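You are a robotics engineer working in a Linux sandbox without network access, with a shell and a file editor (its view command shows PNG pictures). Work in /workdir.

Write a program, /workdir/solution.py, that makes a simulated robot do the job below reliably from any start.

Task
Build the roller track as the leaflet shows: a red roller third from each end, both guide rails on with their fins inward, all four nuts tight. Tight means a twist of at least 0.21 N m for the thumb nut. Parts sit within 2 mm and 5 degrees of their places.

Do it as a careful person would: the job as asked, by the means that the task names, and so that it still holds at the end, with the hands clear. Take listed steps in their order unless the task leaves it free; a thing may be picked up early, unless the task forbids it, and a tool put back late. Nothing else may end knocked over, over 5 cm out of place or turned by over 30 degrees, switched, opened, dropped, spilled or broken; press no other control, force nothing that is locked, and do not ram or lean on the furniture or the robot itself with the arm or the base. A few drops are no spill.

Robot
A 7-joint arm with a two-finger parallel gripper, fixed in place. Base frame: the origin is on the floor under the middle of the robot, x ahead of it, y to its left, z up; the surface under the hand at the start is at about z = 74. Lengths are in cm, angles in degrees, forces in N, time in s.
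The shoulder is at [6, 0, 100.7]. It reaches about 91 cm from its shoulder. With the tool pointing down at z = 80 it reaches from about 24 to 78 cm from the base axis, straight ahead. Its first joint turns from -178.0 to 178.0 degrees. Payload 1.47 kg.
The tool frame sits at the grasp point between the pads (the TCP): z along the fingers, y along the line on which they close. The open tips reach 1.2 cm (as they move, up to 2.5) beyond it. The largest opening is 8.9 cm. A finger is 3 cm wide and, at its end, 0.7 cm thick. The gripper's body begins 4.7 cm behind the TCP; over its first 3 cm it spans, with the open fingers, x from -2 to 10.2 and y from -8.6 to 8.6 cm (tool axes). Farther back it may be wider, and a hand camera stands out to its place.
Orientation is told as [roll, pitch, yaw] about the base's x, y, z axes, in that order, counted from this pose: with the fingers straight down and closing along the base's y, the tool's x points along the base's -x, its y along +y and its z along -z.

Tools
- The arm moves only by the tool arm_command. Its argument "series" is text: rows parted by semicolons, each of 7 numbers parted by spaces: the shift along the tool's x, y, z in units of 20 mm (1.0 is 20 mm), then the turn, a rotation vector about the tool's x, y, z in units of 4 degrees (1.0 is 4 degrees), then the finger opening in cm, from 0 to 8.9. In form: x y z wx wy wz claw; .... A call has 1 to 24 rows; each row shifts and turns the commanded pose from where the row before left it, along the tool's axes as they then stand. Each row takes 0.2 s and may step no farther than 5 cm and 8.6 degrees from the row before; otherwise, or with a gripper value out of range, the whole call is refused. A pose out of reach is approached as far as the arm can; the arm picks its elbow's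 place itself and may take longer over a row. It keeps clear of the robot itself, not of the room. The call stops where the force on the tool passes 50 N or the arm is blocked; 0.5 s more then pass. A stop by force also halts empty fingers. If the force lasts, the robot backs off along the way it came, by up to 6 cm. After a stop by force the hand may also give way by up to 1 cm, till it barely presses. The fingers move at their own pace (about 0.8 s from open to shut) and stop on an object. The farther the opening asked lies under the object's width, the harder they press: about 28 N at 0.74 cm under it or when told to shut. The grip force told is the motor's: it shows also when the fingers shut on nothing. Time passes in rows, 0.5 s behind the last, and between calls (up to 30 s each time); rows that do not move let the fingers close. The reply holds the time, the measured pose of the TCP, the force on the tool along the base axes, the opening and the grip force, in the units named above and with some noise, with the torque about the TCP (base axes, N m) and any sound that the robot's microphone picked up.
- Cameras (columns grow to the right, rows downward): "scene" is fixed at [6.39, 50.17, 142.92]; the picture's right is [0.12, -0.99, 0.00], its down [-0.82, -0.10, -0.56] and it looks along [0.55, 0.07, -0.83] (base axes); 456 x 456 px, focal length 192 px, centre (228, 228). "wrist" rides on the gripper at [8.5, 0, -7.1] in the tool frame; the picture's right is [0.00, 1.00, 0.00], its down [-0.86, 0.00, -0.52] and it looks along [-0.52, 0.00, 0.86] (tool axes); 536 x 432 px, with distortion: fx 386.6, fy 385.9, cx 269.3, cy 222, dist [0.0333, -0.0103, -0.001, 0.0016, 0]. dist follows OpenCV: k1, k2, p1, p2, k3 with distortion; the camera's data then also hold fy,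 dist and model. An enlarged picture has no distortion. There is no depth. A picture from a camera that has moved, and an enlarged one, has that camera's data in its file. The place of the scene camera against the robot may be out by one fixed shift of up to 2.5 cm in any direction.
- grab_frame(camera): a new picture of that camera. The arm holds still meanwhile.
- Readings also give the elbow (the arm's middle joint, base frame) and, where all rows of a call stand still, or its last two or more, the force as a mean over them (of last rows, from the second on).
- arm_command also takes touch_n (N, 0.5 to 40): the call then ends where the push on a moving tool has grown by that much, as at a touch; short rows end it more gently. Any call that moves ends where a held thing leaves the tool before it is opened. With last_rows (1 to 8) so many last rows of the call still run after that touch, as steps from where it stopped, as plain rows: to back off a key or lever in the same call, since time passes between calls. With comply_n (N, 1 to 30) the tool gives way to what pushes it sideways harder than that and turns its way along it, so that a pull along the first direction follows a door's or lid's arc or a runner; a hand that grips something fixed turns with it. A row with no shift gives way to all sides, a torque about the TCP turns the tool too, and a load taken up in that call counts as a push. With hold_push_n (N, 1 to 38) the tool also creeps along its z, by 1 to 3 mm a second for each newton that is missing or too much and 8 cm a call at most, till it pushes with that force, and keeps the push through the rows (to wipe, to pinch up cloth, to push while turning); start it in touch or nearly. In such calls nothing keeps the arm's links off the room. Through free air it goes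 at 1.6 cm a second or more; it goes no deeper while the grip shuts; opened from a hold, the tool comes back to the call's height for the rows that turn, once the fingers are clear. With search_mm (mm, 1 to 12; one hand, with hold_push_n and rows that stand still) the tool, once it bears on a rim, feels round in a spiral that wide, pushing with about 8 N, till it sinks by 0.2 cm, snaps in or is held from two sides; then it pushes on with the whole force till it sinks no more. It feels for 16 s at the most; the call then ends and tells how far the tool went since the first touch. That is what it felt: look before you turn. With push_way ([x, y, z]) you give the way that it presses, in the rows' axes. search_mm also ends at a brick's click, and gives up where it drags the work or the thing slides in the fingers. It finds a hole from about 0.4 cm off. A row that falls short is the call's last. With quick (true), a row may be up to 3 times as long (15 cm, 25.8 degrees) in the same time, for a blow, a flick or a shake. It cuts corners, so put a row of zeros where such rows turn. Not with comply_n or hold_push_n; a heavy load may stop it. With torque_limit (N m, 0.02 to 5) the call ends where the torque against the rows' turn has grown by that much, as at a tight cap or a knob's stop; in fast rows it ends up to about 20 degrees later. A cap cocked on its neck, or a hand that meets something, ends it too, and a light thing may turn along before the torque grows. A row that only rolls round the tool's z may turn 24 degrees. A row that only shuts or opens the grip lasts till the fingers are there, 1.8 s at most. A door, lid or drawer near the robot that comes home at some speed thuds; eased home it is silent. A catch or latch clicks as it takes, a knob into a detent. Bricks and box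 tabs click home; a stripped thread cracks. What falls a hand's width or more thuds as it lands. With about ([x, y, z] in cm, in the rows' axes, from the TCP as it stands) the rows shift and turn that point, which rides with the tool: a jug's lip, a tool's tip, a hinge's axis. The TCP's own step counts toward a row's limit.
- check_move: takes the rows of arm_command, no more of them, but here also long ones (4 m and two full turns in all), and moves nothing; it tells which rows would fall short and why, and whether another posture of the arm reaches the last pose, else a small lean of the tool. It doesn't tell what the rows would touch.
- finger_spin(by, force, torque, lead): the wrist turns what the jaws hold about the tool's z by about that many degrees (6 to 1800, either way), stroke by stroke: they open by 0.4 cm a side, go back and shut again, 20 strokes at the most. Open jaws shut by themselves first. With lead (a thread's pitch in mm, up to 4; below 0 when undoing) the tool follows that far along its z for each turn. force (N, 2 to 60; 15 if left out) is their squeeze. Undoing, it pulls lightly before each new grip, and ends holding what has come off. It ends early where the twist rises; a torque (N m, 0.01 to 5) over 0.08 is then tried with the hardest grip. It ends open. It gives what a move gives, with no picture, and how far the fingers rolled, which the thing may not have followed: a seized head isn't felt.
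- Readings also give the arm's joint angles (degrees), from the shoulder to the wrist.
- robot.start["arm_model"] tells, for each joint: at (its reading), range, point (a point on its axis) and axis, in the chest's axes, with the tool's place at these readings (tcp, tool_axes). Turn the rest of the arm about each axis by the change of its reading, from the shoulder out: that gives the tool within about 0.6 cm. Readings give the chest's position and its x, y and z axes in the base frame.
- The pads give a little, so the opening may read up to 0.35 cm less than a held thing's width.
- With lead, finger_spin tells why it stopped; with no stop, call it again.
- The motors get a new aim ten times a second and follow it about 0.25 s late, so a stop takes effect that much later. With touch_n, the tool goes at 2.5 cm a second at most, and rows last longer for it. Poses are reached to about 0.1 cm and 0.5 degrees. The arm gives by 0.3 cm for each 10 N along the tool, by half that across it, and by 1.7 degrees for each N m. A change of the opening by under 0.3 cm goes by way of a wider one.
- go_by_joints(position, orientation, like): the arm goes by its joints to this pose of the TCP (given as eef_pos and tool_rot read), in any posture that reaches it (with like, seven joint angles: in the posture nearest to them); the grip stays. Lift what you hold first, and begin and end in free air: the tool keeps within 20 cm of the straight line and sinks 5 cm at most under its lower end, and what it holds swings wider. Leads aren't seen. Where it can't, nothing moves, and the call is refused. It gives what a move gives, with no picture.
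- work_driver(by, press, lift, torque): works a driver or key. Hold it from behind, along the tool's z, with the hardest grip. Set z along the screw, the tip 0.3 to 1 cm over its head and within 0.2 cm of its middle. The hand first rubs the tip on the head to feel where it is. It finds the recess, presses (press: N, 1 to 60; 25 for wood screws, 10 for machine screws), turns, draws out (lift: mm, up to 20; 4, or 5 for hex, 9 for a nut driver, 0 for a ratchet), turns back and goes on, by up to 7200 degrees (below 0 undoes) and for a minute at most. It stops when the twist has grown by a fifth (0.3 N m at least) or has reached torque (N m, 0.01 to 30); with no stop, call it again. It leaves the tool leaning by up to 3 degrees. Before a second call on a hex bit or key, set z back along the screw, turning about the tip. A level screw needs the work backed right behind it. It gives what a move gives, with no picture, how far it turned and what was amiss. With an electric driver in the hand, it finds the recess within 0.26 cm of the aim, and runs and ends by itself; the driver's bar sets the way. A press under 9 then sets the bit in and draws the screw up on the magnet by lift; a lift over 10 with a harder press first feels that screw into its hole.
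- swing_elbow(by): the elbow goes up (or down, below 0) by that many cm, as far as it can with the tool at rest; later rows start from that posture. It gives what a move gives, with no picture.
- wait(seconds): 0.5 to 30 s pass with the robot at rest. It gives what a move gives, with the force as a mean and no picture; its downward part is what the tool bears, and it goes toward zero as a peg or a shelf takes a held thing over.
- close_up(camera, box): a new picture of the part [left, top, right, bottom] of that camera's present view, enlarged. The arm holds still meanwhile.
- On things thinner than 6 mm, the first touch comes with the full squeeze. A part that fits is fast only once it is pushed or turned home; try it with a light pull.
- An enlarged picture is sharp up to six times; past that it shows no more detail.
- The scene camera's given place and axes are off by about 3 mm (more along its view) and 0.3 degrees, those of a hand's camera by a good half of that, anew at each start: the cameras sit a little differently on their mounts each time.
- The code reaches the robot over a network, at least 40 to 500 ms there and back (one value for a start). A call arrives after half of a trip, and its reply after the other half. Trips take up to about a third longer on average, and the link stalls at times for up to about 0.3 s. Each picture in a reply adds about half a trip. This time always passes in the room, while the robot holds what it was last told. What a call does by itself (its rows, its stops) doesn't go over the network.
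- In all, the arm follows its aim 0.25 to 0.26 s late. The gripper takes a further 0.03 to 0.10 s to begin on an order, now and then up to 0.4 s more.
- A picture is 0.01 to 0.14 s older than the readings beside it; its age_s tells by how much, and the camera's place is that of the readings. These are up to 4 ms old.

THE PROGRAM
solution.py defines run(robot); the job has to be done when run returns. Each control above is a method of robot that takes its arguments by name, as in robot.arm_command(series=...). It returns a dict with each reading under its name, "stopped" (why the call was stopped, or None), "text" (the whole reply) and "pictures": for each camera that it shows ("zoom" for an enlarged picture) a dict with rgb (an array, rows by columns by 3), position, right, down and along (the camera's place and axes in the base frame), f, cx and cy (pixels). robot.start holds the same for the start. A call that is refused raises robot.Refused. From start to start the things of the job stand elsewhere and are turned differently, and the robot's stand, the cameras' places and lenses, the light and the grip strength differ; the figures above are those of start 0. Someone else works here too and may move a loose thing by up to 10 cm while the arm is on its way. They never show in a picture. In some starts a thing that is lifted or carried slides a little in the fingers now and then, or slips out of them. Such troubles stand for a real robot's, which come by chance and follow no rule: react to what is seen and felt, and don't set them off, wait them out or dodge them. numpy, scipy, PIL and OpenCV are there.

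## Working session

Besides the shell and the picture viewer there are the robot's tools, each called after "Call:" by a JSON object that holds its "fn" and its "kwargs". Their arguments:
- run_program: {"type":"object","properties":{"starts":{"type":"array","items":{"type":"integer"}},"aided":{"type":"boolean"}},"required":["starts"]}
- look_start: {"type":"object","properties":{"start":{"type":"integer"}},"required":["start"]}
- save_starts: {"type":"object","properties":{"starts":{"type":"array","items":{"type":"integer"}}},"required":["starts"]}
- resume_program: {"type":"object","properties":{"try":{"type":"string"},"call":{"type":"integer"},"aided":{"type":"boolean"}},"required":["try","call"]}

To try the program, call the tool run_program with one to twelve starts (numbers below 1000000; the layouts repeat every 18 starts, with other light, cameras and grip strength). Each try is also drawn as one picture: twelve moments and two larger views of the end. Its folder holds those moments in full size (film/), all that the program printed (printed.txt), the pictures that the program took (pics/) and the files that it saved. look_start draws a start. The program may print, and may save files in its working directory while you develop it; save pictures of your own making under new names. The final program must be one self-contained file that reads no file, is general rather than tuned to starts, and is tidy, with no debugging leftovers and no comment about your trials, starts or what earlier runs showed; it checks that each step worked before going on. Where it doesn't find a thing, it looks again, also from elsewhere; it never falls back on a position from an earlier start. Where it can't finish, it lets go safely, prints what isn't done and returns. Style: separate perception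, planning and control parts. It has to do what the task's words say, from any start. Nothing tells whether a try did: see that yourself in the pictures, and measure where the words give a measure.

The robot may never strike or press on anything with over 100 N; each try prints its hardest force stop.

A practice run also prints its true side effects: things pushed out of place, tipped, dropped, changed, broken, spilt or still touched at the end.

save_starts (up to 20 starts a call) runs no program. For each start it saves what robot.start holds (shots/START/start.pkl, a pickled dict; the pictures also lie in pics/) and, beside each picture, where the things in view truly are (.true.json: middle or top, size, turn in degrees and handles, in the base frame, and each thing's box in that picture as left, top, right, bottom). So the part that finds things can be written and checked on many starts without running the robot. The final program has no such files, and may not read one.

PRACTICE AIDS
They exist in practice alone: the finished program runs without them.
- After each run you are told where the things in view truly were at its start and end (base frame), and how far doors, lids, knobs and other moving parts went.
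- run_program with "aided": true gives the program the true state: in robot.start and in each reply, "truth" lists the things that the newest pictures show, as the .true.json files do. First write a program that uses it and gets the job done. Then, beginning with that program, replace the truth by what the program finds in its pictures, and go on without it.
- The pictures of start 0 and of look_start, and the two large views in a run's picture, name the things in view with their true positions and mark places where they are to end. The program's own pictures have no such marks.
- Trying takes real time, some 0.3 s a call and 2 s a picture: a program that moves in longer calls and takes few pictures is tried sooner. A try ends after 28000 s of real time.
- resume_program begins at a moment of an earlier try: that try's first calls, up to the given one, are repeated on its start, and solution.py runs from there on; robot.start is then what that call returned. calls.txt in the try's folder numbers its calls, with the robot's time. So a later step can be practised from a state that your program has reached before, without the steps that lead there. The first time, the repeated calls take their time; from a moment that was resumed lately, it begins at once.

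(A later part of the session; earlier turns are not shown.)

```bash
cd /workdir/dev; cat src/p2b_parts.py
```

```text
# ---- The loose things --------------------------------------------------------

def outline(solids, covers, eye):
    """The edges of the outline that convex solids show to an eye above them, but for what `covers` hide."""
    def flatten(points):
        return np.float32(100 * (points[:, :2] - eye[:2]) / np.maximum(eye[2] - points[:, 2:], 0.5))

    step = 0.007 * max(eye[2], 8)
    hulls = [solid[cv2.convexHull(flatten(solid), returnPoints=False).ravel()] for solid in solids + covers]
    pieces = []
    for hull in hulls[:len(solids)]:
        sides = np.roll(hull, -1, axis=0) - hull
        lengths = np.linalg.norm(sides, axis=1)
        ends = np.cumsum(lengths)
        runs = np.arange(step / 2, ends[-1], step)
        index = np.searchsorted(ends, runs)
        tangents = sides[index] / lengths[index, None]
        points = hull[index] + tangents * (runs - ends[index] + lengths[index])[:, None]
        bare = np.ones(len(points), bool)
        for other in (flatten(other) for other in hulls if other is not hull):
            bare &= [cv2.pointPolygonTest(other, tuple(map(float, spot)), True) < 0.02 for spot in flatten(points)]
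        pieces.append((points[bare], tangents[bare], hull.mean(axis=0) - points[bare]))
    return Edges(*map(np.vstack, zip(*pieces)))


class Kind:
    """What a kind of thing looks like.

    `image` is high on it, by `contrast` at least.  The search looks for a rectangle of `half_size` round `centre`,
    with the thing's origin `rest_z` above the bench.  `solids` give its outline, and `ends` are the points that
    tell how far it is from a place.  The fingers close on it across `width`, round `core`, along the axes marked in
    `pinched`; `play` is how far it may then be off along and about the tool's axes.  It is carried with
    `headroom` under it, and let go with `leeway` on each side.  `upsets` are the ways it may lie after a fall.
    """
    covers = upsets = []
    flanks = (-1, 1)
    turns = (0,)
    rest_z = 0.0
    core = (0, 0, 0)
    colour = body = None

    def edges(self, view, placement):
        return outline(self.solids, self.covers, view.eye(placement))

    def centred(self, point, rotation=np.eye(3)):
        """The pose that has the thing's centre at the point."""
        return pose(point - rotation @ self.centre, rotation)

    def underside(self, placement):
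        return apply(placement, np.vstack(self.solids))[:, 2].min()

    def resting(self, spot, rotation):
        """The pose that has the thing's centre over the spot, and its underside level with it."""
        placement = self.centred(spot, rotation)
        return raised(placement, spot[2] - self.underside(placement))

    def coloured(self, view, placement):
        return self.colour is None or view.colour(apply(placement, self.body)) == self.colour

    def genuine(self, view, placement):
        """Whether the details are right, where an outline has been found."""
        return True


class Roller(Kind):
    image, contrast = staticmethod(View.darkness), 0.14
    half_size, centre, rest_z, yaws = (ROLLER_HALF_BODY, ROLLER_RADIUS), (0, 0, 0), REST_Z, range(0, 180, 5)
    spread = (1, 1, 1.0, 0, 6, 5)
    ends = box((-ROLLER_HALF_BODY, ROLLER_HALF_BODY), (0,), (0,))
    width, pinched, play = 2 * ROLLER_RADIUS, (0, 1, 1), (0.5, 0.05, 0.3, 0, 4, 0.3)
    viewing_distance, headroom, leeway = 26, 1.3, 0.25
    covers = [turned([(end * ROLLER_HALF_BODY, PIN_RADIUS + 0.08), (end * ROLLER_HALF_LENGTH, PIN_RADIUS + 0.08)], 0)
              for end in (-1, 1)]
    body = box(np.linspace(-5, 5, 21), (-0.3, 0, 0.3), (0,))

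    def __init__(self, colour):
        self.name, self.colour = f"{colour} roller", colour
        radius = ROLLER_RADIUS - (0.022 if colour == "red" else 0.006)     # a glossy rim mirrors what lies round it
        self.solids = [turned([(end * (ROLLER_HALF_BODY - inset), radius - ROLLER_CHAMFER + inset)
                               for end in (-1, 1) for inset in (0, ROLLER_CHAMFER)], 0)]

    def genuine(self, view, placement):
        """The body must end in paler pins."""
        image, steps = self.image(view), []
        for end in (-1, 1):
            body, pin = (apply(placement, box(end * np.array(xs), (-0.15, 0, 0.15), (z,)))
                         for xs, z in (((4.6, 5.0), 0.4), ((6.0, 6.15, 6.3), 0.25)))
            if view.shows(pin).all():
                steps.append(np.median(view.values(image, body)) - np.percentile(view.values(image, pin), 30))
        return bool(steps) and min(steps) > 0.06 and max(steps) > self.contrast

    def blocks(self, placement):
        return [Block(placement, (-5.75, 5.75), (0, 0), (0, 0), ROLLER_RADIUS)]


class Rail(Kind):
    name = "rail"
    image, contrast = staticmethod(View.yellowness), 0.16
    half_size, centre, yaws = (RAIL_HALF_LENGTH, 1.2), (0, 0.3, RAIL_THICKNESS), range(0, 180, 3)
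    turns = (0, 180)
    spread = (1, 1, 1.5, 3, 3, 3)
    ends = box((-STUD_X, STUD_X), (0, RAIL_FRONT), (0,))
    width, core, pinched, play = FIN_THICKNESS, (0, FIN_Y, 0), (0, 1, 0), (0.5, 0.05, 0.3, 0, 3, 0.1)
    viewing_distance, headroom, leeway = 36, 2.0, 0.4
    solids = [box((-RAIL_HALF_LENGTH, RAIL_HALF_LENGTH), (RAIL_BACK, RAIL_FRONT), (0, RAIL_THICKNESS)),
              np.vstack([box((-half, half), FIN_FACES, (z,))
                         for half, z in ((FIN_HALF_FOOT, RAIL_THICKNESS), (FIN_HALF_TOP, FIN_TOP))])]

    def edges(self, view, placement):
        pieces, outward = [super().edges(view, placement)], np.c_[ring(1, 24), np.zeros(24)]
        for x in (-STUD_X, STUD_X):
            rim = (x, 0, 0) + RAIL_HOLE_RADIUS * outward
            rim[:, 2] = np.where(outward @ (view.eye(placement) - (x, 0, 0)) > 0, RAIL_THICKNESS, 0)
            pieces.append((rim, np.cross((0, 0, 1), outward), outward))
        return Edges(*map(np.vstack, zip(*pieces)))

    def blocks(self, placement):
        return [Block(placement, (-RAIL_HALF_LENGTH, RAIL_HALF_LENGTH), (RAIL_BACK, RAIL_FRONT), (0, RAIL_THICKNESS)),
                Block(placement, (-FIN_HALF_FOOT, FIN_HALF_FOOT), FIN_FACES, (0, FIN_TOP))]


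class Nut(Kind):
    name = "nut"
    image, contrast = staticmethod(View.darkness), 0.14
    half_size, centre, yaws = (NUT_RADIUS, NUT_RADIUS), NUT_HEAD, (0,)
    spread = (1, 1, 1.0, 15, 15, 0)
    ends = box((0,), (0,), (0, NUT_HEIGHT))
    width, core, pinched, play = 2 * NUT_RADIUS, NUT_HEAD, (1, 1, 0), (0.5, 0.06, 0, 0, 0, 0)
    viewing_distance, headroom, leeway = 24, 0.9, 0.4
    solids = [turned([(COLLAR_HEIGHT, NUT_RADIUS - 0.05), (NUT_HEIGHT - 0.1, NUT_RADIUS - 0.03),
                      (NUT_HEIGHT, NUT_RADIUS - 0.1)], 2),
              turned([(0, COLLAR_RADIUS), (COLLAR_HEIGHT, COLLAR_RADIUS)], 2)]
    colour, body = "black", turned([(NUT_HEAD[2], 0.85)], 2)
    upsets = [turn("y", 180)] + [turn("z", yaw) @ turn("y", 90) for yaw in range(0, 360, 45)]

    def face(self, view, placement):
        """The height of the face that looks at the camera, or None if the nut is seen from its side."""
        eye = view.eye(placement)
        return None if abs(eye[2]) < 0.55 * np.linalg.norm(eye) else NUT_HEIGHT * (eye[2] > 0)

    def edges(self, view, placement):
        eye, face = view.eye(placement), self.face(view, placement)
        facing = Rotation.align_vectors([(0, 0, 1)], [eye])[0].as_matrix()
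        pieces = [[vectors @ facing for vectors in outline([solid @ facing.T for solid in self.solids], [], facing @ eye)]]
        if face is not None and np.linalg.norm(eye) < 20:
            outward = np.c_[ring(1, 24), np.zeros(24)]
            pieces.append(((0, 0, face) + NUT_HOLE_RADIUS * outward, np.cross((0, 0, 1), outward), -outward))
        return Edges(*map(np.vstack, zip(*pieces)))

    def hole(self, view, placement):
        """How much darker the picture is where the hole should be than round it."""
        face = self.face(view, placement)
        if face is None:
            return 0.0
        rim, middle = (view.values(view.brightness(), apply(placement, turned([(face, r) for r in radii], 2)))
                       for radii in ((0.5, 0.6), (0.1, 0.2, 0.27)))
        return rim.mean() - middle.mean()

    def genuine(self, view, placement):
        """The nut must be in full view, and a face that is near enough to tell must have a hole in it."""
        face = self.face(view, placement)
        if not view.shows(apply(placement, self.body)).all():
            return False
        if face is None or np.linalg.norm(view.eye(placement)) > 32:
            return True
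        rim, middle = (view.values(view.brightness(), apply(placement, turned([(face, r) for r in radii], 2)))
                       for radii in ((0.65,), (0.1, 0.25, 0.4)))
        return np.abs(middle - np.median(rim)).max() > 0.12

    def blocks(self, placement):
        return [Block(placement, (-0.6, 0.6), (-0.6, 0.6), (0.65, 0.65), 0.75)]


class Leaflet(Kind):
    name = "leaflet"
    image, contrast = staticmethod(View.whiteness), 0.06
    half_size, centre, yaws = (LEAFLET_HALF_WIDTH, 0.7), (0, 0.7, 0), range(0, 360, 3)
    flanks = (-1,)
    spread = (3, 1, 0, 2, 0, 3)
    leaning = pose(rotation=turn("x", -LEAFLET_LEAN))
    solids = [apply(leaning, box((-LEAFLET_HALF_WIDTH, LEAFLET_HALF_WIDTH), (0, 0.1), (0, LEAFLET_HEIGHT)))]

    def edges(self, view, placement):
        face = rectangle(-LEAFLET_HALF_WIDTH, LEAFLET_HALF_WIDTH, 0.2, LEAFLET_HEIGHT, 0)
        return Edges(*(vectors @ turn("x", 90 - LEAFLET_LEAN).T for vectors in polygon_edges([face])))

    def blocks(self, placement):
        width = (-LEAFLET_HALF_WIDTH, LEAFLET_HALF_WIDTH)
        return [Block(placement @ self.leaning, width, (0, 1), (0, LEAFLET_HEIGHT)),
                Block(placement, width, (6, 20), (0, 11))]


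RED_ROLLER, BLACK_ROLLER = Roller("red"), Roller("black")
RAIL, NUT, LEAFLET = Rail(), Nut(), Leaflet()
ROLLERS = (RED_ROLLER, BLACK_ROLLER)

Part = namedtuple("Part", "kind pose sureness")
Part.__doc__ = "A part where it was last seen, with the share of its outline that showed sharply."
Place = namedtuple("Place", "kind pose name")
Place.__doc__ = "Where a part is to go."


LEVEL = (1, 1, 0, 0, 0, 1)         # the freedom of a thing that stays level


def search(kind, view, bench):
    """Rough poses at which a patch of the kind's size stands out from what lies beside it."""
    plan = Plan.under([view], bench + kind.rest_z + kind.centre[2], 0.2)
    image, shown = plan.redraw(view, kind.image(view))
    image[~shown] = np.median(image[shown])
    length, width = kind.half_size
    ticks = np.arange(-int(length / plan.cell) - 8, int(length / plan.cell) + 9) * plan.cell
    grid, scores = np.stack(np.meshgrid(ticks, ticks), axis=-1), []
    for yaw in kind.yaws:
        along, across = np.moveaxis(grid @ turn("z", yaw)[:2, :2], -1, 0)
        beyond = np.maximum(np.abs(along) - length, np.abs(across) - width)
        inner, flanks = beyond < -0.15, [(beyond > 0.1) & (beyond < 0.8) & (side * across > 0) for side in kind.flanks]
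        scores.append(np.min([cv2.filter2D(image, -1, np.float32(inner / inner.sum() - flank / flank.sum()))
                              for flank in flanks], axis=0))
    best, choice, poses = np.max(scores, axis=0) * shown, np.argmax(scores, axis=0), []
    while best.max() > kind.contrast and len(poses) < 24:
        row, column = np.unravel_index(best.argmax(), best.shape)
        found = flat_pose(*plan.place(column, row), plan.z, kind.yaws[choice[row, column]])
        local = np.abs(apply(inverse(found), plan.points))
        best[(local[..., 0] < 1.6 * length) & (local[..., 1] < 2 * width + 0.2)] = 0
        poses.append(found)
    return poses


def fit_part(kind, views, guesses, spread=None, reaches=(12, 6, 3, 1.5), axes=None):
    """Refines the best of several guesses at a pose, which may be off by `spread` along and about `axes` or its own."""
    images = [kind.image(view) for view in views]
    spread = np.maximum(kind.spread if spread is None else spread, 1e-4)
    slack = 1.0 + 0.04 * views[-1].focal[0] / np.linalg.norm(views[-1].eye(guesses[0])[1:])

    def refine(guess):
        pivot = guess if axes is None else axes
        local = inverse(pivot) @ guess
        fit = fit_edges(views, images, kind.edges, lambda values, view: (pivot @ small_pose(values) @ local, view.camera),
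                        spread, reaches, kind.contrast / 4, slack)
        return pivot @ small_pose(fit.values) @ local, fit

    return max(map(refine, guesses), key=lambda result: result[1].support * np.sqrt(result[1].found))


def refit(part, views, bench):
    """The part's pose by several views, and whether it lies plainly: level and upright, on the bench or in its rest."""
    kind = part.kind
    if kind is NUT:
        return refit_nut(part, views, bench)
    placement = fit_part(kind, views, [part.pose])[0]
    level = kind.centred(np.r_[apply(placement, kind.centre)[:2], bench + kind.rest_z + kind.centre[2]],
                         turn("z", heading(placement[:3, 0])))
    REC.note('refit', placement[:3, 3], 'tilt', tilt(placement), 'dev', deviation(kind, level, placement))  #DEV
    if deviation(kind, level, placement) > 0.55:
        return placement, False
    return fit_part(kind, views, [level], np.multiply(kind.spread, LEVEL), (6, 3, 1.5))[0], True


def refit_nut(part, views, bench):
    """Tells which way up a nut lies by its outline, its hole and its height; a slant takes more than two views."""
    middle = apply(part.pose, NUT_HEAD)
    results = [fit_part(NUT, views, [NUT.centred(middle, rotation)], (1, 1, 1, 0, 0, 0))
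               for rotation in (np.eye(3), NUT.upsets[0])]
    if len(views) > 2:
        results += [fit_part(NUT, views, [NUT.centred(middle, rotation)]) for rotation in [np.eye(3)] + NUT.upsets]

    def merit(result):
        placement, fit = result
        height = NUT.underside(placement) - bench
        return (fit.support + 0.15 * np.mean([NUT.hole(view, placement) for view in views[-3:]])
                + 0.04 * (abs(height) < 0.22) + 0.03 * (tilt(placement) % 180 < 0.1) - 0.3 * max(0, -0.15 - height))

    placement, fit = max(results, key=merit)
    REC.note('refit', placement[:3, 3], 'nut', [(round(tilt(p)), round(NUT.underside(p) - bench, 2), round(f.support, 2), round(merit((p, f)), 2)) for p, f in sorted(results, key=merit)[::-1][:4]])  #DEV
    steady = 90 * round(tilt(placement) / 90)
    if abs(tilt(placement) - steady) > 12:
        return placement, False
    middle, rotation = apply(placement, NUT_HEAD), turn("z", heading(placement[:3, 2]) * (steady == 90)) @ turn("y", steady)
    on_bench = abs(NUT.underside(NUT.centred(middle, rotation)) - bench) < 0.25
    level = NUT.resting(np.r_[middle[:2], bench], rotation) if on_bench else NUT.centred(middle, rotation)
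    placement = fit_part(NUT, views, [level], (1, 1, not on_bench, 0, 0, 8 * (steady == 90)), (6, 3, 1.5), pose(middle))[0]
    return placement, on_bench and steady == 0 and fit.support > 0.8


def still_there(part, view):
    return fit_part(part.kind, [view], [part.pose], np.multiply(part.kind.spread, 0.05), (3, 1.5))[1].support > 0.6


def squared_up(kind, held):
    """A part's pose in the tool's axes once the fingers have closed on it, given the one before."""
    way = held[1, :3] * kind.pinched
    way /= np.linalg.norm(way)
    pivot = apply(inverse(held), PADS[:3, 3])
    pivot -= way * (way @ (pivot - kind.core))
    rotation = Rotation.from_rotvec(np.cross(held[:3, :3] @ way, (0, 1, 0))).as_matrix() @ held[:3, :3]
    return pose(PADS[:3, 3] - rotation @ pivot, rotation)


def fit_held(kind, view, held):
    """Where the view shows a part in the tool's axes, given where it was; None if it is not there."""
    pads, reaches = view.tool @ PADS, (20, 10, 5, 2, 1.5)

    def guesses(pitches):
        return [pads @ pose((x, 0, 0), turn("y", pitch)) @ inverse(PADS) @ held
                for x, pitch in product((0, -0.7, 0.7), pitches)]

    placement, fit = fit_part(kind, [view], guesses([0]), np.multiply(kind.play, LEVEL), reaches, pads)
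    REC.note('held', kind.name, (inverse(view.tool) @ placement)[:3, 3], 'was', held[:3, 3], 'sup', fit.support)  #DEV
    if kind is not NUT:
        slid, better = fit_part(kind, [view], guesses([0, -8, 8]), kind.play, reaches, pads)
        REC.note('   free', (inverse(view.tool) @ slid)[:3, 3], 'rot', rotation_vector((inverse(view.tool) @ slid)[:3, :3] @ held[:3, :3].T), 'sup', better.support, 'dev', deviation(kind, slid, placement))  #DEV
        if deviation(kind, slid, placement) > 0.45 or fit.support < better.support - 0.2:
            placement, fit = slid, better
    return squared_up(kind, inverse(view.tool) @ placement) if fit.support > 0.55 else None


def seen_in_place(place, view):
    """Whether the view shows the right part at the place; one view tells height less well than the rest."""
    kind = place.kind
    placement, fit = fit_part(kind, [view], [place.pose], np.multiply(kind.spread, 0.2), (6, 3, 1.5))
    off = np.abs(apply(placement, kind.ends) - apply(place.pose, kind.ends)).max(axis=0)
    REC.note('check', place.name, 'sup', fit.support, 'off', off, kind.coloured(view, placement))  #DEV
    return fit.support > 0.5 and np.all(off < (0.35, 0.35, 0.7)) and kind.coloured(view, placement)


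def share_shown(kind, view, placement):
    return view.shows(apply(placement, kind.edges(view, placement).points)).mean()


def sharpness(kind, view, placement):
    """The share of the outline in view that stands out strongly, as a shadow's does not."""
    points, *_, shown = find_edges(view, kind.image(view), kind.edges(view, placement), placement, view.camera, 2.5,
                                   0.7 * kind.contrast)
    return len(points) / max(shown, 1)


def deviation(kind, a, b):
    """How far apart two poses put a part, at the most; a roller may be either way round."""
    ends, others = apply(a, kind.ends), apply(b, kind.ends)
    ways = (others, others[::-1]) if kind in ROLLERS else (others,)
    return min(np.linalg.norm(ends - way, axis=1).max() for way in ways)


def find_leaflet(views, frame):
    """The pose of the leaflet that stands behind the frame, if the first view shows its foot."""
    guesses = [rough @ pose(-np.array(LEAFLET.centre)) for rough in search(LEAFLET, views[0], frame[2, 3])
               if apply(inverse(frame), rough[:3, 3])[1] > WALL_OUTER + 4 and rough[:3, 1] @ frame[:3, 1] > 0.5]
    if not guesses:
        return None
    placement, fit = fit_part(LEAFLET, views, [guesses[0] @ pose((x, 0, 0)) for x in (-4, -2, 0, 2, 4)])
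    return placement if fit.support > 0.4 else None


def free_bench(view, part, bench):
    """A function that tells how far points on the bench are from the nearest thing but this part and its shadow."""
    plan = Plan.under([view], bench, 0.15, limit=40)
    image, shown = plan.redraw(view, np.log(cv2.GaussianBlur(view.rgb, (0, 0), 1.0) + 12))
    own = plan.redraw(view, view.mask([apply(part.pose, solid) for solid in part.kind.solids], 3))[0]
    own = cv2.dilate(own, cv2.getStructuringElement(cv2.MORPH_ELLIPSE, (11, 11) if part.kind is NUT else (7, 7))) > 0
    slope = np.hypot(cv2.Sobel(image, -1, 1, 0), cv2.Sobel(image, -1, 0, 1)).max(axis=2) / (8 * plan.cell)
    room = cv2.distanceTransform(np.uint8(shown & (slope < 0.45) | own), cv2.DIST_L2, 5) * plan.cell

    def distance(points):
        return cv2.remap(room, np.float32((points[None, :, :2] - plan.low) / plan.cell), None, cv2.INTER_LINEAR)[0]

    return distance


# ---- What is known of the bench ----------------------------------------------

class Scene:
    """The frame, the leaflet, the loose parts where they were last seen, and the places that are filled."""

    def __init__(self, frame):
        self.frame, self.bench = frame, frame[2, 3]
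        self.leaflet = None
        self.parts, self.filled = [], []

    def walls(self, top=FRAME_TOP):
        return [Block(self.frame, (-FRAME_HALF_LENGTH, FRAME_HALF_LENGTH), (side * COMB_INNER, side * WALL_OUTER), (0, top))
                for side in (-1, 1)]

    def board(self):
        return [] if self.leaflet is None else LEAFLET.blocks(self.leaflet)

    def screens(self):
        return self.walls(FRAME_TOP - 0.2) + self.board()

    def obstacles(self, but=None):
        return self.board() + self.work(but)

    def work(self, but=None):
        blocks = self.walls()
        blocks += [Block(self.frame, (x, x), (y, y), (0, STUD_TOP - 0.3), 0.3)
                   for x in (-STUD_X, STUD_X) for y in (-STUD_Y, STUD_Y)]
        blocks.append(Block(self.frame, (-FRAME_HALF_LENGTH, FRAME_HALF_LENGTH), (-COMB_INNER, COMB_INNER), (0, FRAME_FLOOR)))
        for thing in self.parts + self.filled:
            if thing is not but:
                blocks += thing.kind.blocks(thing.pose)
        return blocks

    def over_frame(self, point):
        x, y, _ = np.abs(apply(inverse(self.frame), point))
        return x < FRAME_HALF_LENGTH and y < WALL_OUTER

    def loose(self, kind):
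        return [part for part in self.parts if part.kind is kind]

    def forget(self, part):
        self.parts = [other for other in self.parts if other is not part]

    def replace(self, part, placement):
        self.forget(part)
        self.parts.append(part._replace(pose=placement))
        return self.parts[-1]

    def has(self, place):
        return any(other is place for other in self.filled)

    def vacate(self, place):
        self.filled = [other for other in self.filled if other is not place]

    def update(self, view, kinds):
        """Takes in what the view shows of these kinds, and drops what it ought to show but does not."""
        self.parts = [part for part in self.parts if part.kind in kinds]
        for kind in kinds:
            for old in self.loose(kind):
                if share_shown(kind, view, old.pose) > 0.9:
                    self.forget(old)
            for new in self._sightings(kind, view):
                twins = [old for old in self.loose(kind) if self._coincide(old, new)]
                if all(old.sureness <= new.sureness + 0.1 for old in twins) \
                        and not any(self._coincide(place, new) for place in self.filled if place.kind is kind):
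                    for old in twins:
                        self.forget(old)
                    self.parts.append(new)

    @staticmethod
    def _coincide(a, b):
        middle = apply(b.pose, b.kind.centre)
        return abs(a.pose[:3, 0] @ b.pose[:3, 0]) > 0.97 * (a.kind is not NUT) \
            and min(block.distance(middle) for block in a.kind.blocks(a.pose)) < 0.4

    def _guesses(self, kind, view, rough, rotations):
        """Poses in line with a rough one, on the bench or in a rest, and on the frame where that is in line too."""
        eye, guesses = view.camera[:3, 3], []
        for rotation, floor in product(rotations, (self.bench, self.bench + FRAME_TOP)):
            rotation = rough[:3, :3] @ rotation
            height = apply(kind.resting(np.r_[0, 0, floor], rotation), kind.centre)[2]
            height = max(height, self.bench + kind.rest_z)
            middle = eye + (rough[:3, 3] - eye) * (height - eye[2]) / (rough[2, 3] - eye[2])
            if floor == self.bench or self.over_frame(middle):
                guesses.append(kind.centred(middle, rotation))
        return [guess for guess in guesses if share_shown(kind, view, guess) > 0.3]

    def _sightings(self, kind, view):
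        """The parts of a kind that the view shows: most lie level, but one that has fallen may lie anyhow."""
        for rough in search(kind, view, self.bench):
            guesses = self._guesses(kind, view, rough, [turn("z", yaw) for yaw in kind.turns])
            if not guesses:
                continue
            placement, fit = fit_part(kind, [view], guesses, np.multiply(kind.spread, LEVEL))
            if kind in ROLLERS and not kind.coloured(view, placement):
                continue
            if not (fit.support > 0.85 and kind.genuine(view, placement)):
                spread = np.multiply(kind.spread, (1, 1, 0.1 if kind is NUT else 1, 1, 1, 1))
                other, better = fit_part(kind, [view], guesses + self._guesses(kind, view, rough, kind.upsets[1:]), spread)
                needed = max(0.8, fit.support + 0.1) if kind is NUT else fit.support - 0.02
                if better.support > needed and abs(other[2, 3] - self.bench - 3) < 4:
                    placement, fit = other, better
            shown, sharp = share_shown(kind, view, placement), sharpness(kind, view, placement)
            if fit.support > 0.7 and sharp > 0.6 and shown > (0.9 if tilt(placement) > 20 else 0.4) \
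                    and kind.coloured(view, placement) and kind.genuine(view, placement):
                yield Part(kind, placement, shown * sharp)
```

```bash
cd /workdir/dev; cat src/p3_plan.py
```

```text
# =============================================================================
# Planning
# =============================================================================

SHOULDER = np.array([6.0, 0.0, 100.7])
WRIST_BACK, WRIST_ASIDE = 24.7, 7.6        # from the TCP to the wrist's middle joint
UPPER_ARM, FOREARM, FOREARM_KINK = 29.8, 35.1, 12.75
SAFE_HEIGHT = 10.5                 # of the TCP above the bench, at which the fingers clear all the work
CLUTTER_HEIGHT = 2.4               # of rests and loose parts
LEANS = range(-20, 61, 5)          # of the hand at the bench; beyond these the camera or the wrist would touch
MOST_TWIST = 135                   # of the hand against the arm

FLOOR_GAP = 0.25                   # fingertips above what lies under them
FIN_GRIP_X = 8.0                   # near enough to the rail's end for the camera to see the hole

Grasp = namedtuple("Grasp", "tool opening cost release", defaults=[None])
Grasp.__doc__ = "How to take a part; `release` is the hand's lean to put it down with, if it cannot go on to its place."
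Drag = namedtuple("Drag", "tool shift")


def places(frame):
    """The places to fill, stage by stage, in the leaflet's order."""
    def slots(kind, indices):
        return [Place(kind, frame @ flat_pose(SLOT_X[i], 0, SEAT_Z, 90), f"{kind.name} in slot {i + 1}") for i in indices]

    sides = {"near": -1, "far": 1}
    black = sorted(set(range(len(SLOT_X))) - set(RED_SLOTS), key=lambda i: abs(SLOT_X[i]))
    return [slots(RED_ROLLER, RED_SLOTS), slots(BLACK_ROLLER, black),
            [Place(RAIL, frame @ flat_pose(0, side * STUD_Y, FRAME_TOP, 90 + 90 * side), f"{name} guide rail")
             for name, side in sides.items()],
            [Place(NUT, frame @ flat_pose(end * STUD_X, side * STUD_Y, FRAME_TOP + RAIL_THICKNESS, 0), f"{name} {hand} nut")
             for name, side in sides.items() for hand, end in (("left", -1), ("right", 1))]]


# ---- What the arm can do -----------------------------------------------------

def hand_rotation(camera_heading, lean=0.0):
    """The hand with its camera on the side of that heading, and its fingers leaning out towards it."""
    return turn("z", camera_heading + 180) @ turn("y", lean) @ HAND_DOWN


def bearing(point):
    return heading(point[:2] - SHOULDER[:2])


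def lean_of(tool):
    return 180 - tilt(tool)


def twist(tool):
    """How far the camera's side of the hand is turned from pointing away from the robot."""
    return wrap(heading(tool[:3, 0]) - bearing(tool[:3, 3]))


def strain(tool):
    """A cost for the arm's posture: high with the wrist straight, infinite out of reach or with the wrist too low."""
    along = tool[:3, 2]
    wrist = tool[:3, 3] - WRIST_BACK * along - SHOULDER
    aside = wrist - along * (wrist @ along)
    wrist = wrist - WRIST_ASIDE * aside / np.linalg.norm(aside)
    stretch = np.linalg.norm(wrist)
    hanging = lean_of(tool) > 52 and abs(twist(tool)) < 28 and tool[2, 3] < BENCH_Z + SAFE_HEIGHT
    if not 14 < stretch < 63.3 or abs(twist(tool)) > MOST_TWIST or hanging:
        return np.inf
    droop = np.degrees(np.arccos((FOREARM ** 2 + stretch ** 2 - UPPER_ARM ** 2) / (2 * FOREARM * stretch))
                       - np.arcsin(wrist[2] / stretch)) + FOREARM_KINK
    forearm = turn("z", heading(wrist)) @ turn("y", droop)[:, 0]
    bend = np.degrees(np.arccos(np.clip(forearm @ along, -1, 1)))
    return max(0, 20 - bend) / 20 + (twist(tool) / 180) ** 2 + max(0, lean_of(tool) - 45) * max(0, 65 - abs(twist(tool))) / 400


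def upright_posture(azimuth):
    return [azimuth, -20, 0, 120, 0, 50, 0]


def filled_box(solid, step):
    low, high = solid.min(axis=0), solid.max(axis=0)
    return box(*(np.linspace(a, b, int(np.ceil((b - a) / step)) + 1) for a, b in zip(low, high)))


@lru_cache(maxsize=None)
def hand_points(gap):
    """Points that fill the fingers, and points that fill the rest of the hand with its camera."""
    half = max(5.5, 4.15 + gap / 2)
    body = [box((-2, 2), (-half, half), (-4.7, -8)), box((-2, 10.2), (-5, 5), (-4.7, -12)),
            box((-4.5, 4.5), (-6, 6), (-8, -26))]
    return (np.vstack([filled_box(solid, 0.5) for solid in finger_solids(gap)]),
            np.vstack([filled_box(solid, 2.0) for solid in body]))


def room(points, blocks):
    """The least distance between the points and the blocks."""
    middle = points.mean(axis=0)
    radius = np.linalg.norm(points - middle, axis=1).max()
    return min([block.distance(points).min() for block in blocks if block.distance(middle) < radius + 3], default=3.0)


def hand_room(tool, gap, blocks):
    fingers, body = (apply(tool, points) for points in hand_points(gap))
    return min(room(fingers, blocks), room(body, blocks) - 0.8)


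def turning(start, goal):
    """How far the hand turns round the upright between two poses, by the way that does not wind up the wrist."""
    return twist(goal) - twist(start) + bearing(goal[:3, 3]) - bearing(start[:3, 3])


def route(start, goal, gap, scene):
    """Poses that lead to the goal above the work, clear of the leaflet, and without winding up the wrist."""
    safe = scene.bench + SAFE_HEIGHT
    first, last = (raised(end, max(0, safe - end[2, 3])) for end in (start, goal))
    shares = np.linspace(0, 1, 9)[1:-1]
    clearances = [hand_room(between(first, last, share), gap, scene.board()) for share in shares]
    ends = min(hand_room(end, gap, scene.board()) for end in (first, last))
    if abs(turning(start, goal)) < 150 and min(clearances) > min(ends - 0.2, 1.5):
        return [first, last, goal]
    above = np.r_[scene.frame[:2, 3], max(first[2, 3], last[2, 3])]
    return [first, pose(above, hand_rotation(bearing(above) + (twist(start) + twist(goal)) / 2)), last, goal]


def level_path(start, goal, corners):
    """Poses, a short step apart, that lead by way of the corners from one pose to above the other."""
    spots = np.array([start[:3, 3], *corners, goal[:3, 3]])
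    runs = np.cumsum(np.r_[0, np.linalg.norm(np.diff(spots[:, :2], axis=0), axis=1) + 1e-6])
    spin = turning(start, goal)
    unturned = swung(goal, -spin)
    angle = abs(spin) + np.linalg.norm(rotation_vector(start[:3, :3].T @ unturned[:3, :3]))
    return [pose([np.interp(share * runs[-1], runs, spots[:, axis]) for axis in (0, 1)] + [start[2, 3]],
                 swung(between(start, unturned, share), share * spin)[:3, :3])
            for share in np.linspace(0, 1, int(max(runs[-1] / 2, angle / 5)) + 2)]


def carrying_route(start, goal, kind, held, scene):
    """Poses that take a part to above the goal, low over what lies under it, and a nut round the rollers."""
    corners = apply(scene.frame, box((-19, 19), (-11.5, 11.5), (0,)))
    detours = [[], [scene.frame[:3, 3]]]
    if kind is NUT:
        detours += [[corner] for corner in corners] + list(permutations(corners, 2))
    needed = min(1.7, *(hand_room(raised(end, 3), kind.width, scene.board()) for end in (start, goal))) - 0.4

    def cost(path):
        exposure = sum(scene.over_frame(tool[:3, 3]) for tool in path) if kind is NUT else 0
        tight = min(hand_room(raised(tool, 3), kind.width, scene.board()) for tool in path[1::2]) < needed
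        return len(path) + 3 * exposure + 1000 * tight

    path = min((level_path(start, goal, detour) for detour in detours), key=cost)
    points = np.vstack([apply(held, filled_box(np.vstack(kind.solids + kind.covers), 1.0)),
                        *(filled_box(solid, 1.0) for solid in finger_solids(kind.width)), hand_points(kind.width)[1]])
    blocks, lifts = scene.work(), []
    for tool in path:
        placed = apply(tool, points)
        placed = placed[placed[:, 2] < placed[:, 2].min() + 6]
        tops = np.max([block.top_near(placed, 1.5) for block in blocks], axis=0).clip(scene.bench + CLUTTER_HEIGHT)
        lifts.append(np.max(tops + kind.headroom - placed[:, 2]))
    path = [raised(tool, max(lifts[max(0, index - 1):index + 2])) for index, tool in enumerate(path)]
    return path[:1] + path


# ---- Where to look from ------------------------------------------------------

def camera_aimed_at(point, distance, rotation, mount):
    """The tool pose that puts the point in the middle of the picture."""
    return pose(point - rotation @ apply(mount, (0, 0, distance)), rotation)


def survey_pose(azimuth, radius=47, lean=38):
    return pose(SHOULDER + turn("z", azimuth) @ (radius, 0, 12), hand_rotation(azimuth, lean))


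def viewpoint(point, distance, mount, scene, lean=22, swing=0):
    """A pose that shows the point from about that distance, lean and side, as the arm and the leaflet allow."""
    def cost(option):
        tool, other_lean = option
        return strain(tool) + abs(other_lean - lean) / 60 + max(0, 2 - hand_room(tool, OPEN, scene.board()))

    options = [(camera_aimed_at(point, distance, hand_rotation(bearing(point) + swing, other), mount), other)
               for other in range(-8, 65, 6)]
    return min(options, key=cost)[0]


def side_viewpoints(part, mount, scene):
    """Two poses that show a part closely from sides as far apart as the arm and the leaflet allow."""
    middle, tools = apply(part.pose, part.kind.centre), []
    for side in (-1, 1):
        options = (camera_aimed_at(middle, 0.7 * part.kind.viewing_distance, hand_rotation(bearing(middle) + side * swing, lean), mount)
                   for lean, swing in product((0, 20, 40, 55), (80, 55, 30)))
        tools += [tool for tool in options if strain(tool) < np.inf and hand_room(tool, OPEN, scene.obstacles()) > 1][:1]
    return tools


def margin_viewpoints(frame, mount):
    """Poses that show the bench behind the frame and in front of it."""
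    return [camera_aimed_at(apply(frame, (0, y, 0)), 38, hand_rotation(heading(frame[:3, 1]), lean), mount)
            for y, lean in ((12, 30), (-8, 15))]


def frame_viewpoints(frame, mount):
    """Poses that show the frame from sides far enough apart to tell the error of the camera's mount."""
    ahead = heading(frame[:3, 1])
    return [camera_aimed_at(apply(frame, (x, y, FRAME_TOP)), distance, hand_rotation(ahead + swing, lean), mount)
            for x, y, swing, lean, distance in ((0, 3, 0, 25, 32), (0, 3, 80, 0, 28), (-11, 3, 0, 0, 18),
                                                (11, 3, 0, 0, 18), (0, 3, -80, 0, 28))]


def lookouts(frame):
    """Poses that show the bench round the frame: first the likely places, then nearer and wider ones."""
    middle = bearing(frame[:3, 3])
    return ([survey_pose(middle + swing) for swing in (0, 34, -34)]
            + [survey_pose(middle + swing, 42, 5) for swing in (-40, 0, 40)]
            + [survey_pose(middle + swing, 58, 30) for swing in (45, 15, -15, -45)])


def overview(frame, mount):
    """A pose that shows all the places."""
    return camera_aimed_at(apply(frame, (0, -1.5, FRAME_TOP)), 36, hand_rotation(heading(frame[:3, 1]), 25), mount)


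def choose_part(place, scene, failed):
    """The loose part that suits the place best, is surely seen and has given no trouble yet."""
    def cost(part):
        effort = spacing(part.pose, scene.frame) + 0.2 * spacing(part.pose, place.pose)
        if part.kind is NUT:
            effort = spacing(part.pose, place.pose)
        elif part.kind is RAIL:
            effort = abs(wrap(heading(part.pose[:3, 0]) - heading(place.pose[:3, 0]))) / 4
        troubles = sum(part.kind.blocks(part.pose)[0].distance(tool[:3, 3]) < 2.5 for tool in failed)
        return effort + (40 if part.kind is RAIL else 100) * (1 - part.sureness) + 15 * troubles

    return min(scene.loose(place.kind), key=cost, default=None)


# ---- How to take hold --------------------------------------------------------

def above_floor(tool, gap, floor):
    """The pose, raised if need be till its fingers end at the height `floor`."""
    return raised(tool, max(0, floor - apply(tool, finger_corners(gap))[:, 2].min()))


def finger_corners(gap):
    return np.vstack(finger_solids(gap))


def at_tip(point, rotation, x=0.0):
    """The tool pose that brings the end of the shut fingers, `x` off their middle, to the point."""
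    return pose(point - rotation @ (x, 0, TIP), rotation)


def along_part(part, end):
    """The hand upright over the part, with its camera towards that end."""
    return part.pose[:3, :3] @ hand_rotation(90 - 90 * end)


def roller_grasps(part, scene):
    for end, shift, lean, opening, depth in product((1, -1), (0, 1.5, -1.5, 3, -3), (0, 15, 30), (2.4, 1.9), (0.6, 0.3)):
        rotation = along_part(part, end) @ turn("y", lean)
        tool = at_tip(apply(part.pose, (end * shift, 0, -depth)), rotation)
        cost = abs(shift) / 2 + lean / 10 + (2.4 - opening) + 5 * (0.6 - depth)
        yield Grasp(above_floor(tool, opening, scene.bench + 0.15), opening, cost)


def rail_grasps(part, scene):
    for end, lean, play in product((1, -1), (0, 6, -6, 12, -12, 18, -18), (0.6, 0.3)):
        opening = FIN_THICKNESS + 2 * play + round(1.6 * abs(np.sin(np.radians(lean))), 1)
        spot = apply(part.pose, (end * FIN_GRIP_X, FIN_Y, RAIL_THICKNESS + FLOOR_GAP))
        tool = at_tip(spot, along_part(part, end) @ turn("x", lean))
        yield Grasp(above_floor(tool, opening, spot[2]), opening, abs(lean) / 6 + 0.6 - play)


@lru_cache(maxsize=None)
def nut_pinch(*states):
    """Where in the tool's axes to have a nut's head, and how far inside the pads that is.

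    The states are pairs of the hand's lean and the nut's slant, at which the fingers must clear what the nut rests on.
    """
    xs, depths = np.linspace(-FINGER_HALF_WIDTH, FINGER_HALF_WIDTH, 61), []
    for lean, slant in states:
        height = -NUT.underside(NUT.centred(np.zeros(3), turn("y", slant))) - (FLOOR_GAP if slant == lean == 0 else 0.16)
        corner = (FINGER_HALF_WIDTH + np.sign(lean) * xs) * abs(np.sin(np.radians(lean)))
        depths.append((height - corner) / np.cos(np.radians(lean)))
    depths = np.min(depths, axis=0)
    holds = np.minimum(depths, FINGER_HALF_WIDTH - np.abs(xs))
    best = np.argmax(holds - 0.01 * np.abs(xs))
    return np.array([xs[best], 0, TIP - depths[best]]), holds[best]


def nut_moves(slant, sense):
    """Leans at which to take and to release a nut, with the slant that this leaves and a cost.

    Leaning the hand farther out turns the nut towards upright if `sense` is 1, and away from it if that is -1.  An
    upside-down nut goes on its edge first.  A nut that is let go nearly upright or on edge falls the rest of the way.
    """
    for lean, (goal, slack) in product(LEANS, ((0, 20), (90, 10), (180, 0))):
        release = int(np.clip(lean + sense * (slant - goal), LEANS[0], LEANS[-1]))
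        left = slant - sense * (release - lean)
        if goal < slant + 45 and abs(left - goal) <= slack:
            yield lean, release, left, 3 + goal / 6 + (abs(lean) + abs(release)) / 16 + abs(left - goal) / 8


def nut_grasps(part, scene):
    middle, slant = apply(part.pose, NUT_HEAD), int(round(tilt(part.pose)))
    if slant % 180:
        ways = [(heading(part.pose[:3, 2]), 1), (heading(part.pose[:3, 2]) + 180, -1)]
    else:
        ways = [(bearing(middle) + swing, -1) for swing in range(-120, 121, 10)]
    for way, sense in ways:
        for lean, release, left, cost in nut_moves(slant, sense):
            head, hold = nut_pinch((lean, slant), (release, left))
            rotation = hand_rotation(way, lean)
            if slant == lean == 0:
                cost, release = 0, None
            for play in (0.55, 0.3) * int(hold > 0.1):
                yield Grasp(pose(middle - rotation @ head, rotation), 2 * (NUT_RADIUS + play),
                            cost + (0.55 - play) + 4 * max(0, 0.5 - hold), release)


GRASPS = {RED_ROLLER: roller_grasps, BLACK_ROLLER: roller_grasps, RAIL: rail_grasps, NUT: nut_grasps}


def hover(tool, scene):
    return raised(tool, max(6.0, scene.bench + SAFE_HEIGHT - tool[2, 3]))


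def bench_room(tool, gap, bare, scene):
    """The room on the bench round the part of the fingers that is as low as loose things are."""
    fingers = apply(tool, hand_points(gap)[0])
    return bare(fingers[fingers[:, 2] < max(scene.bench + 2, fingers[:, 2].min() + 0.1)]).min()


def choose_grasp(part, scene, blocks, bare=None, failed=(), least=0.1):
    """The easiest grasp with room for the hand, unlike the failed ones; `bare` tells the room on the bench."""
    best = Grasp(None, None, np.inf)
    for grasp in sorted(GRASPS[part.kind](part, scene), key=lambda grasp: grasp.cost):
        if grasp.cost >= best.cost:
            break
        cost = grasp.cost + strain(grasp.tool) + strain(hover(grasp.tool, scene))
        cost += sum(2 * (grasp.tool[:3, 1] @ tool[:3, 1]) ** 2 for tool in failed if spacing(tool, grasp.tool) < 2)
        if cost >= best.cost:
            continue
        space = hand_room(grasp.tool, grasp.opening, blocks)
        if space < least:
            continue
        if bare is not None:
            space = min(space, bench_room(grasp.tool, grasp.opening, bare, scene))
        cost += 3 * max(0, 0.7 - space)
        if cost < best.cost:
            best = grasp._replace(cost=cost)
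    return best if best.tool is not None else None


def pressing_poses(part):
    """Poses in which the shut fingers rest on the part."""
    if part.kind is RAIL:
        spot = (0, -0.7, RAIL_THICKNESS)
        rotations = [along_part(part, end) @ turn("x", lean) for lean in (0, 10, -10, 20, -20, 30, -30) for end in (1, -1)]
    else:
        spot = (0, 0, NUT_HEIGHT if part.kind is NUT else ROLLER_RADIUS)
        rotations = [hand_rotation(heading(part.pose[:3, 0]) + swing) for swing in range(0, 360, 45)]
    for rotation in rotations:
        corners = box((-FINGER_HALF_WIDTH, FINGER_HALF_WIDTH), (-FINGER_THICKNESS, FINGER_THICKNESS), (TIP,)) @ rotation.T
        lowest = corners[corners[:, 2] < corners[:, 2].min() + 0.1].mean(axis=0)
        yield pose(apply(part.pose, spot) - lowest, rotation)


def choose_drag(part, scene):
    """The shortest slide under a fingertip that takes the part to where it can be grasped."""
    blocks = scene.obstacles(but=part)
    fin = part.kind.blocks(part.pose)[1:]
    outline_points = np.vstack([filled_box(solid, 0.7) for solid in part.kind.solids[:1]])
    squeeze = min(0.3, room(apply(part.pose, outline_points), blocks) - 0.05)
    tools = [tool for tool in pressing_poses(part) if strain(tool) + strain(hover(tool, scene)) < np.inf
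             and hand_room(tool, 0, blocks + fin) > 0.05]
    across = heading(part.pose[:3, 1])
    for length, swing in product((1, 1.5, 2, 3, 4, 6, 8, 11), (0, 180, 45, -45, 135, -135, 90, -90)):
        shift = turn("z", across + swing) @ (length, 0, 0)
        steps = [shift * share for share in np.linspace(0, 1, int(length) + 2)[1:]]
        if any(room(apply(shifted(part.pose, step), outline_points), blocks) < squeeze for step in steps) \
                or choose_grasp(part._replace(pose=shifted(part.pose, shift)), scene, blocks, least=0.6) is None:
            continue
        for tool in tools:
            if all(hand_room(shifted(tool, step), 0, blocks) > 0.05 and strain(shifted(tool, step)) < np.inf for step in steps):
                return Drag(tool, shift)
    return None


def easier(part, grasp, scene, blocks):
    """Whether a nut that has been put down at its pose can be taken upright, or else more easily than by this grasp."""
    middle, slant = apply(part.pose, NUT_HEAD), 90 * round(tilt(part.pose) / 90)
    if slant == 0:
        beyond = middle + turn("z", bearing(middle)) @ (1.0, 0, -1)
        return strain(hover(at_tip(beyond, hand_rotation(bearing(middle))), scene)) < np.inf
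    settled = NUT.resting(np.r_[middle[:2], scene.bench], turn("z", heading(part.pose[:3, 2])) @ turn("y", slant))
    following = choose_grasp(part._replace(pose=settled), scene, blocks, least=0.8)
    return following is not None and following.cost < min(grasp.cost - 2, slant / 6)


def choose_resting_place(part, grasp, scene, bare):
    """The pose in which to put a nut down beside the frame, so that the next grasp is an easier one."""
    blocks, held, options = scene.obstacles(but=part), inverse(grasp.tool) @ part.pose, []
    for x, y in product(range(-18, 19, 3), (-12, 12, 13.5, 15)):
        spot = apply(scene.frame, (x, y, 0))
        space = min(bare(spot[None])[0], room(spot[None] + (0, 0, 0.5), blocks) + 1.5)
        for swing in range(-120, 121, 15) if space > 2.6 else ():
            placement = NUT.resting(spot, hand_rotation(bearing(spot) + swing, grasp.release) @ held[:3, :3])
            tool = placement @ inverse(held)
            cost = strain(tool) + strain(hover(tool, scene)) + max(0, 4.5 - space) + spacing(tool, grasp.tool) / 20
            options.append((cost + (y < 0), placement, tool))
    for cost, placement, tool in sorted(options, key=lambda option: option[0]):
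        if cost < np.inf and hand_room(tool, grasp.opening, blocks) > 1 and bench_room(tool, grasp.opening, bare, scene) > 0.7 \
                and easier(part._replace(pose=placement), grasp, scene, blocks):
            return placement
    return None


# ---- How to put down ---------------------------------------------------------

def on_stud(part, place):
    return part.kind is NUT and tilt(part.pose) < 20 and spacing(part.pose, place.pose) < 0.4


def placing_pose(place, held, tool):
    """The tool pose that brings a part, held at `held` in the tool's axes, to the place."""
    if place.kind is NUT:
        rotation = hand_rotation(bearing(place.pose[:3, 3]))
        return pose(place.pose[:3, 3] - rotation @ held[:3, 3], rotation)
    options = [place.pose @ flat_pose(0, 0, 0, yaw) @ inverse(held) for yaw in ((0, 180) if place.kind in ROLLERS else (0,))]
    return min(options, key=lambda option: abs(twist(option)) + 0.01 * abs(twist(option) - twist(tool)))
```

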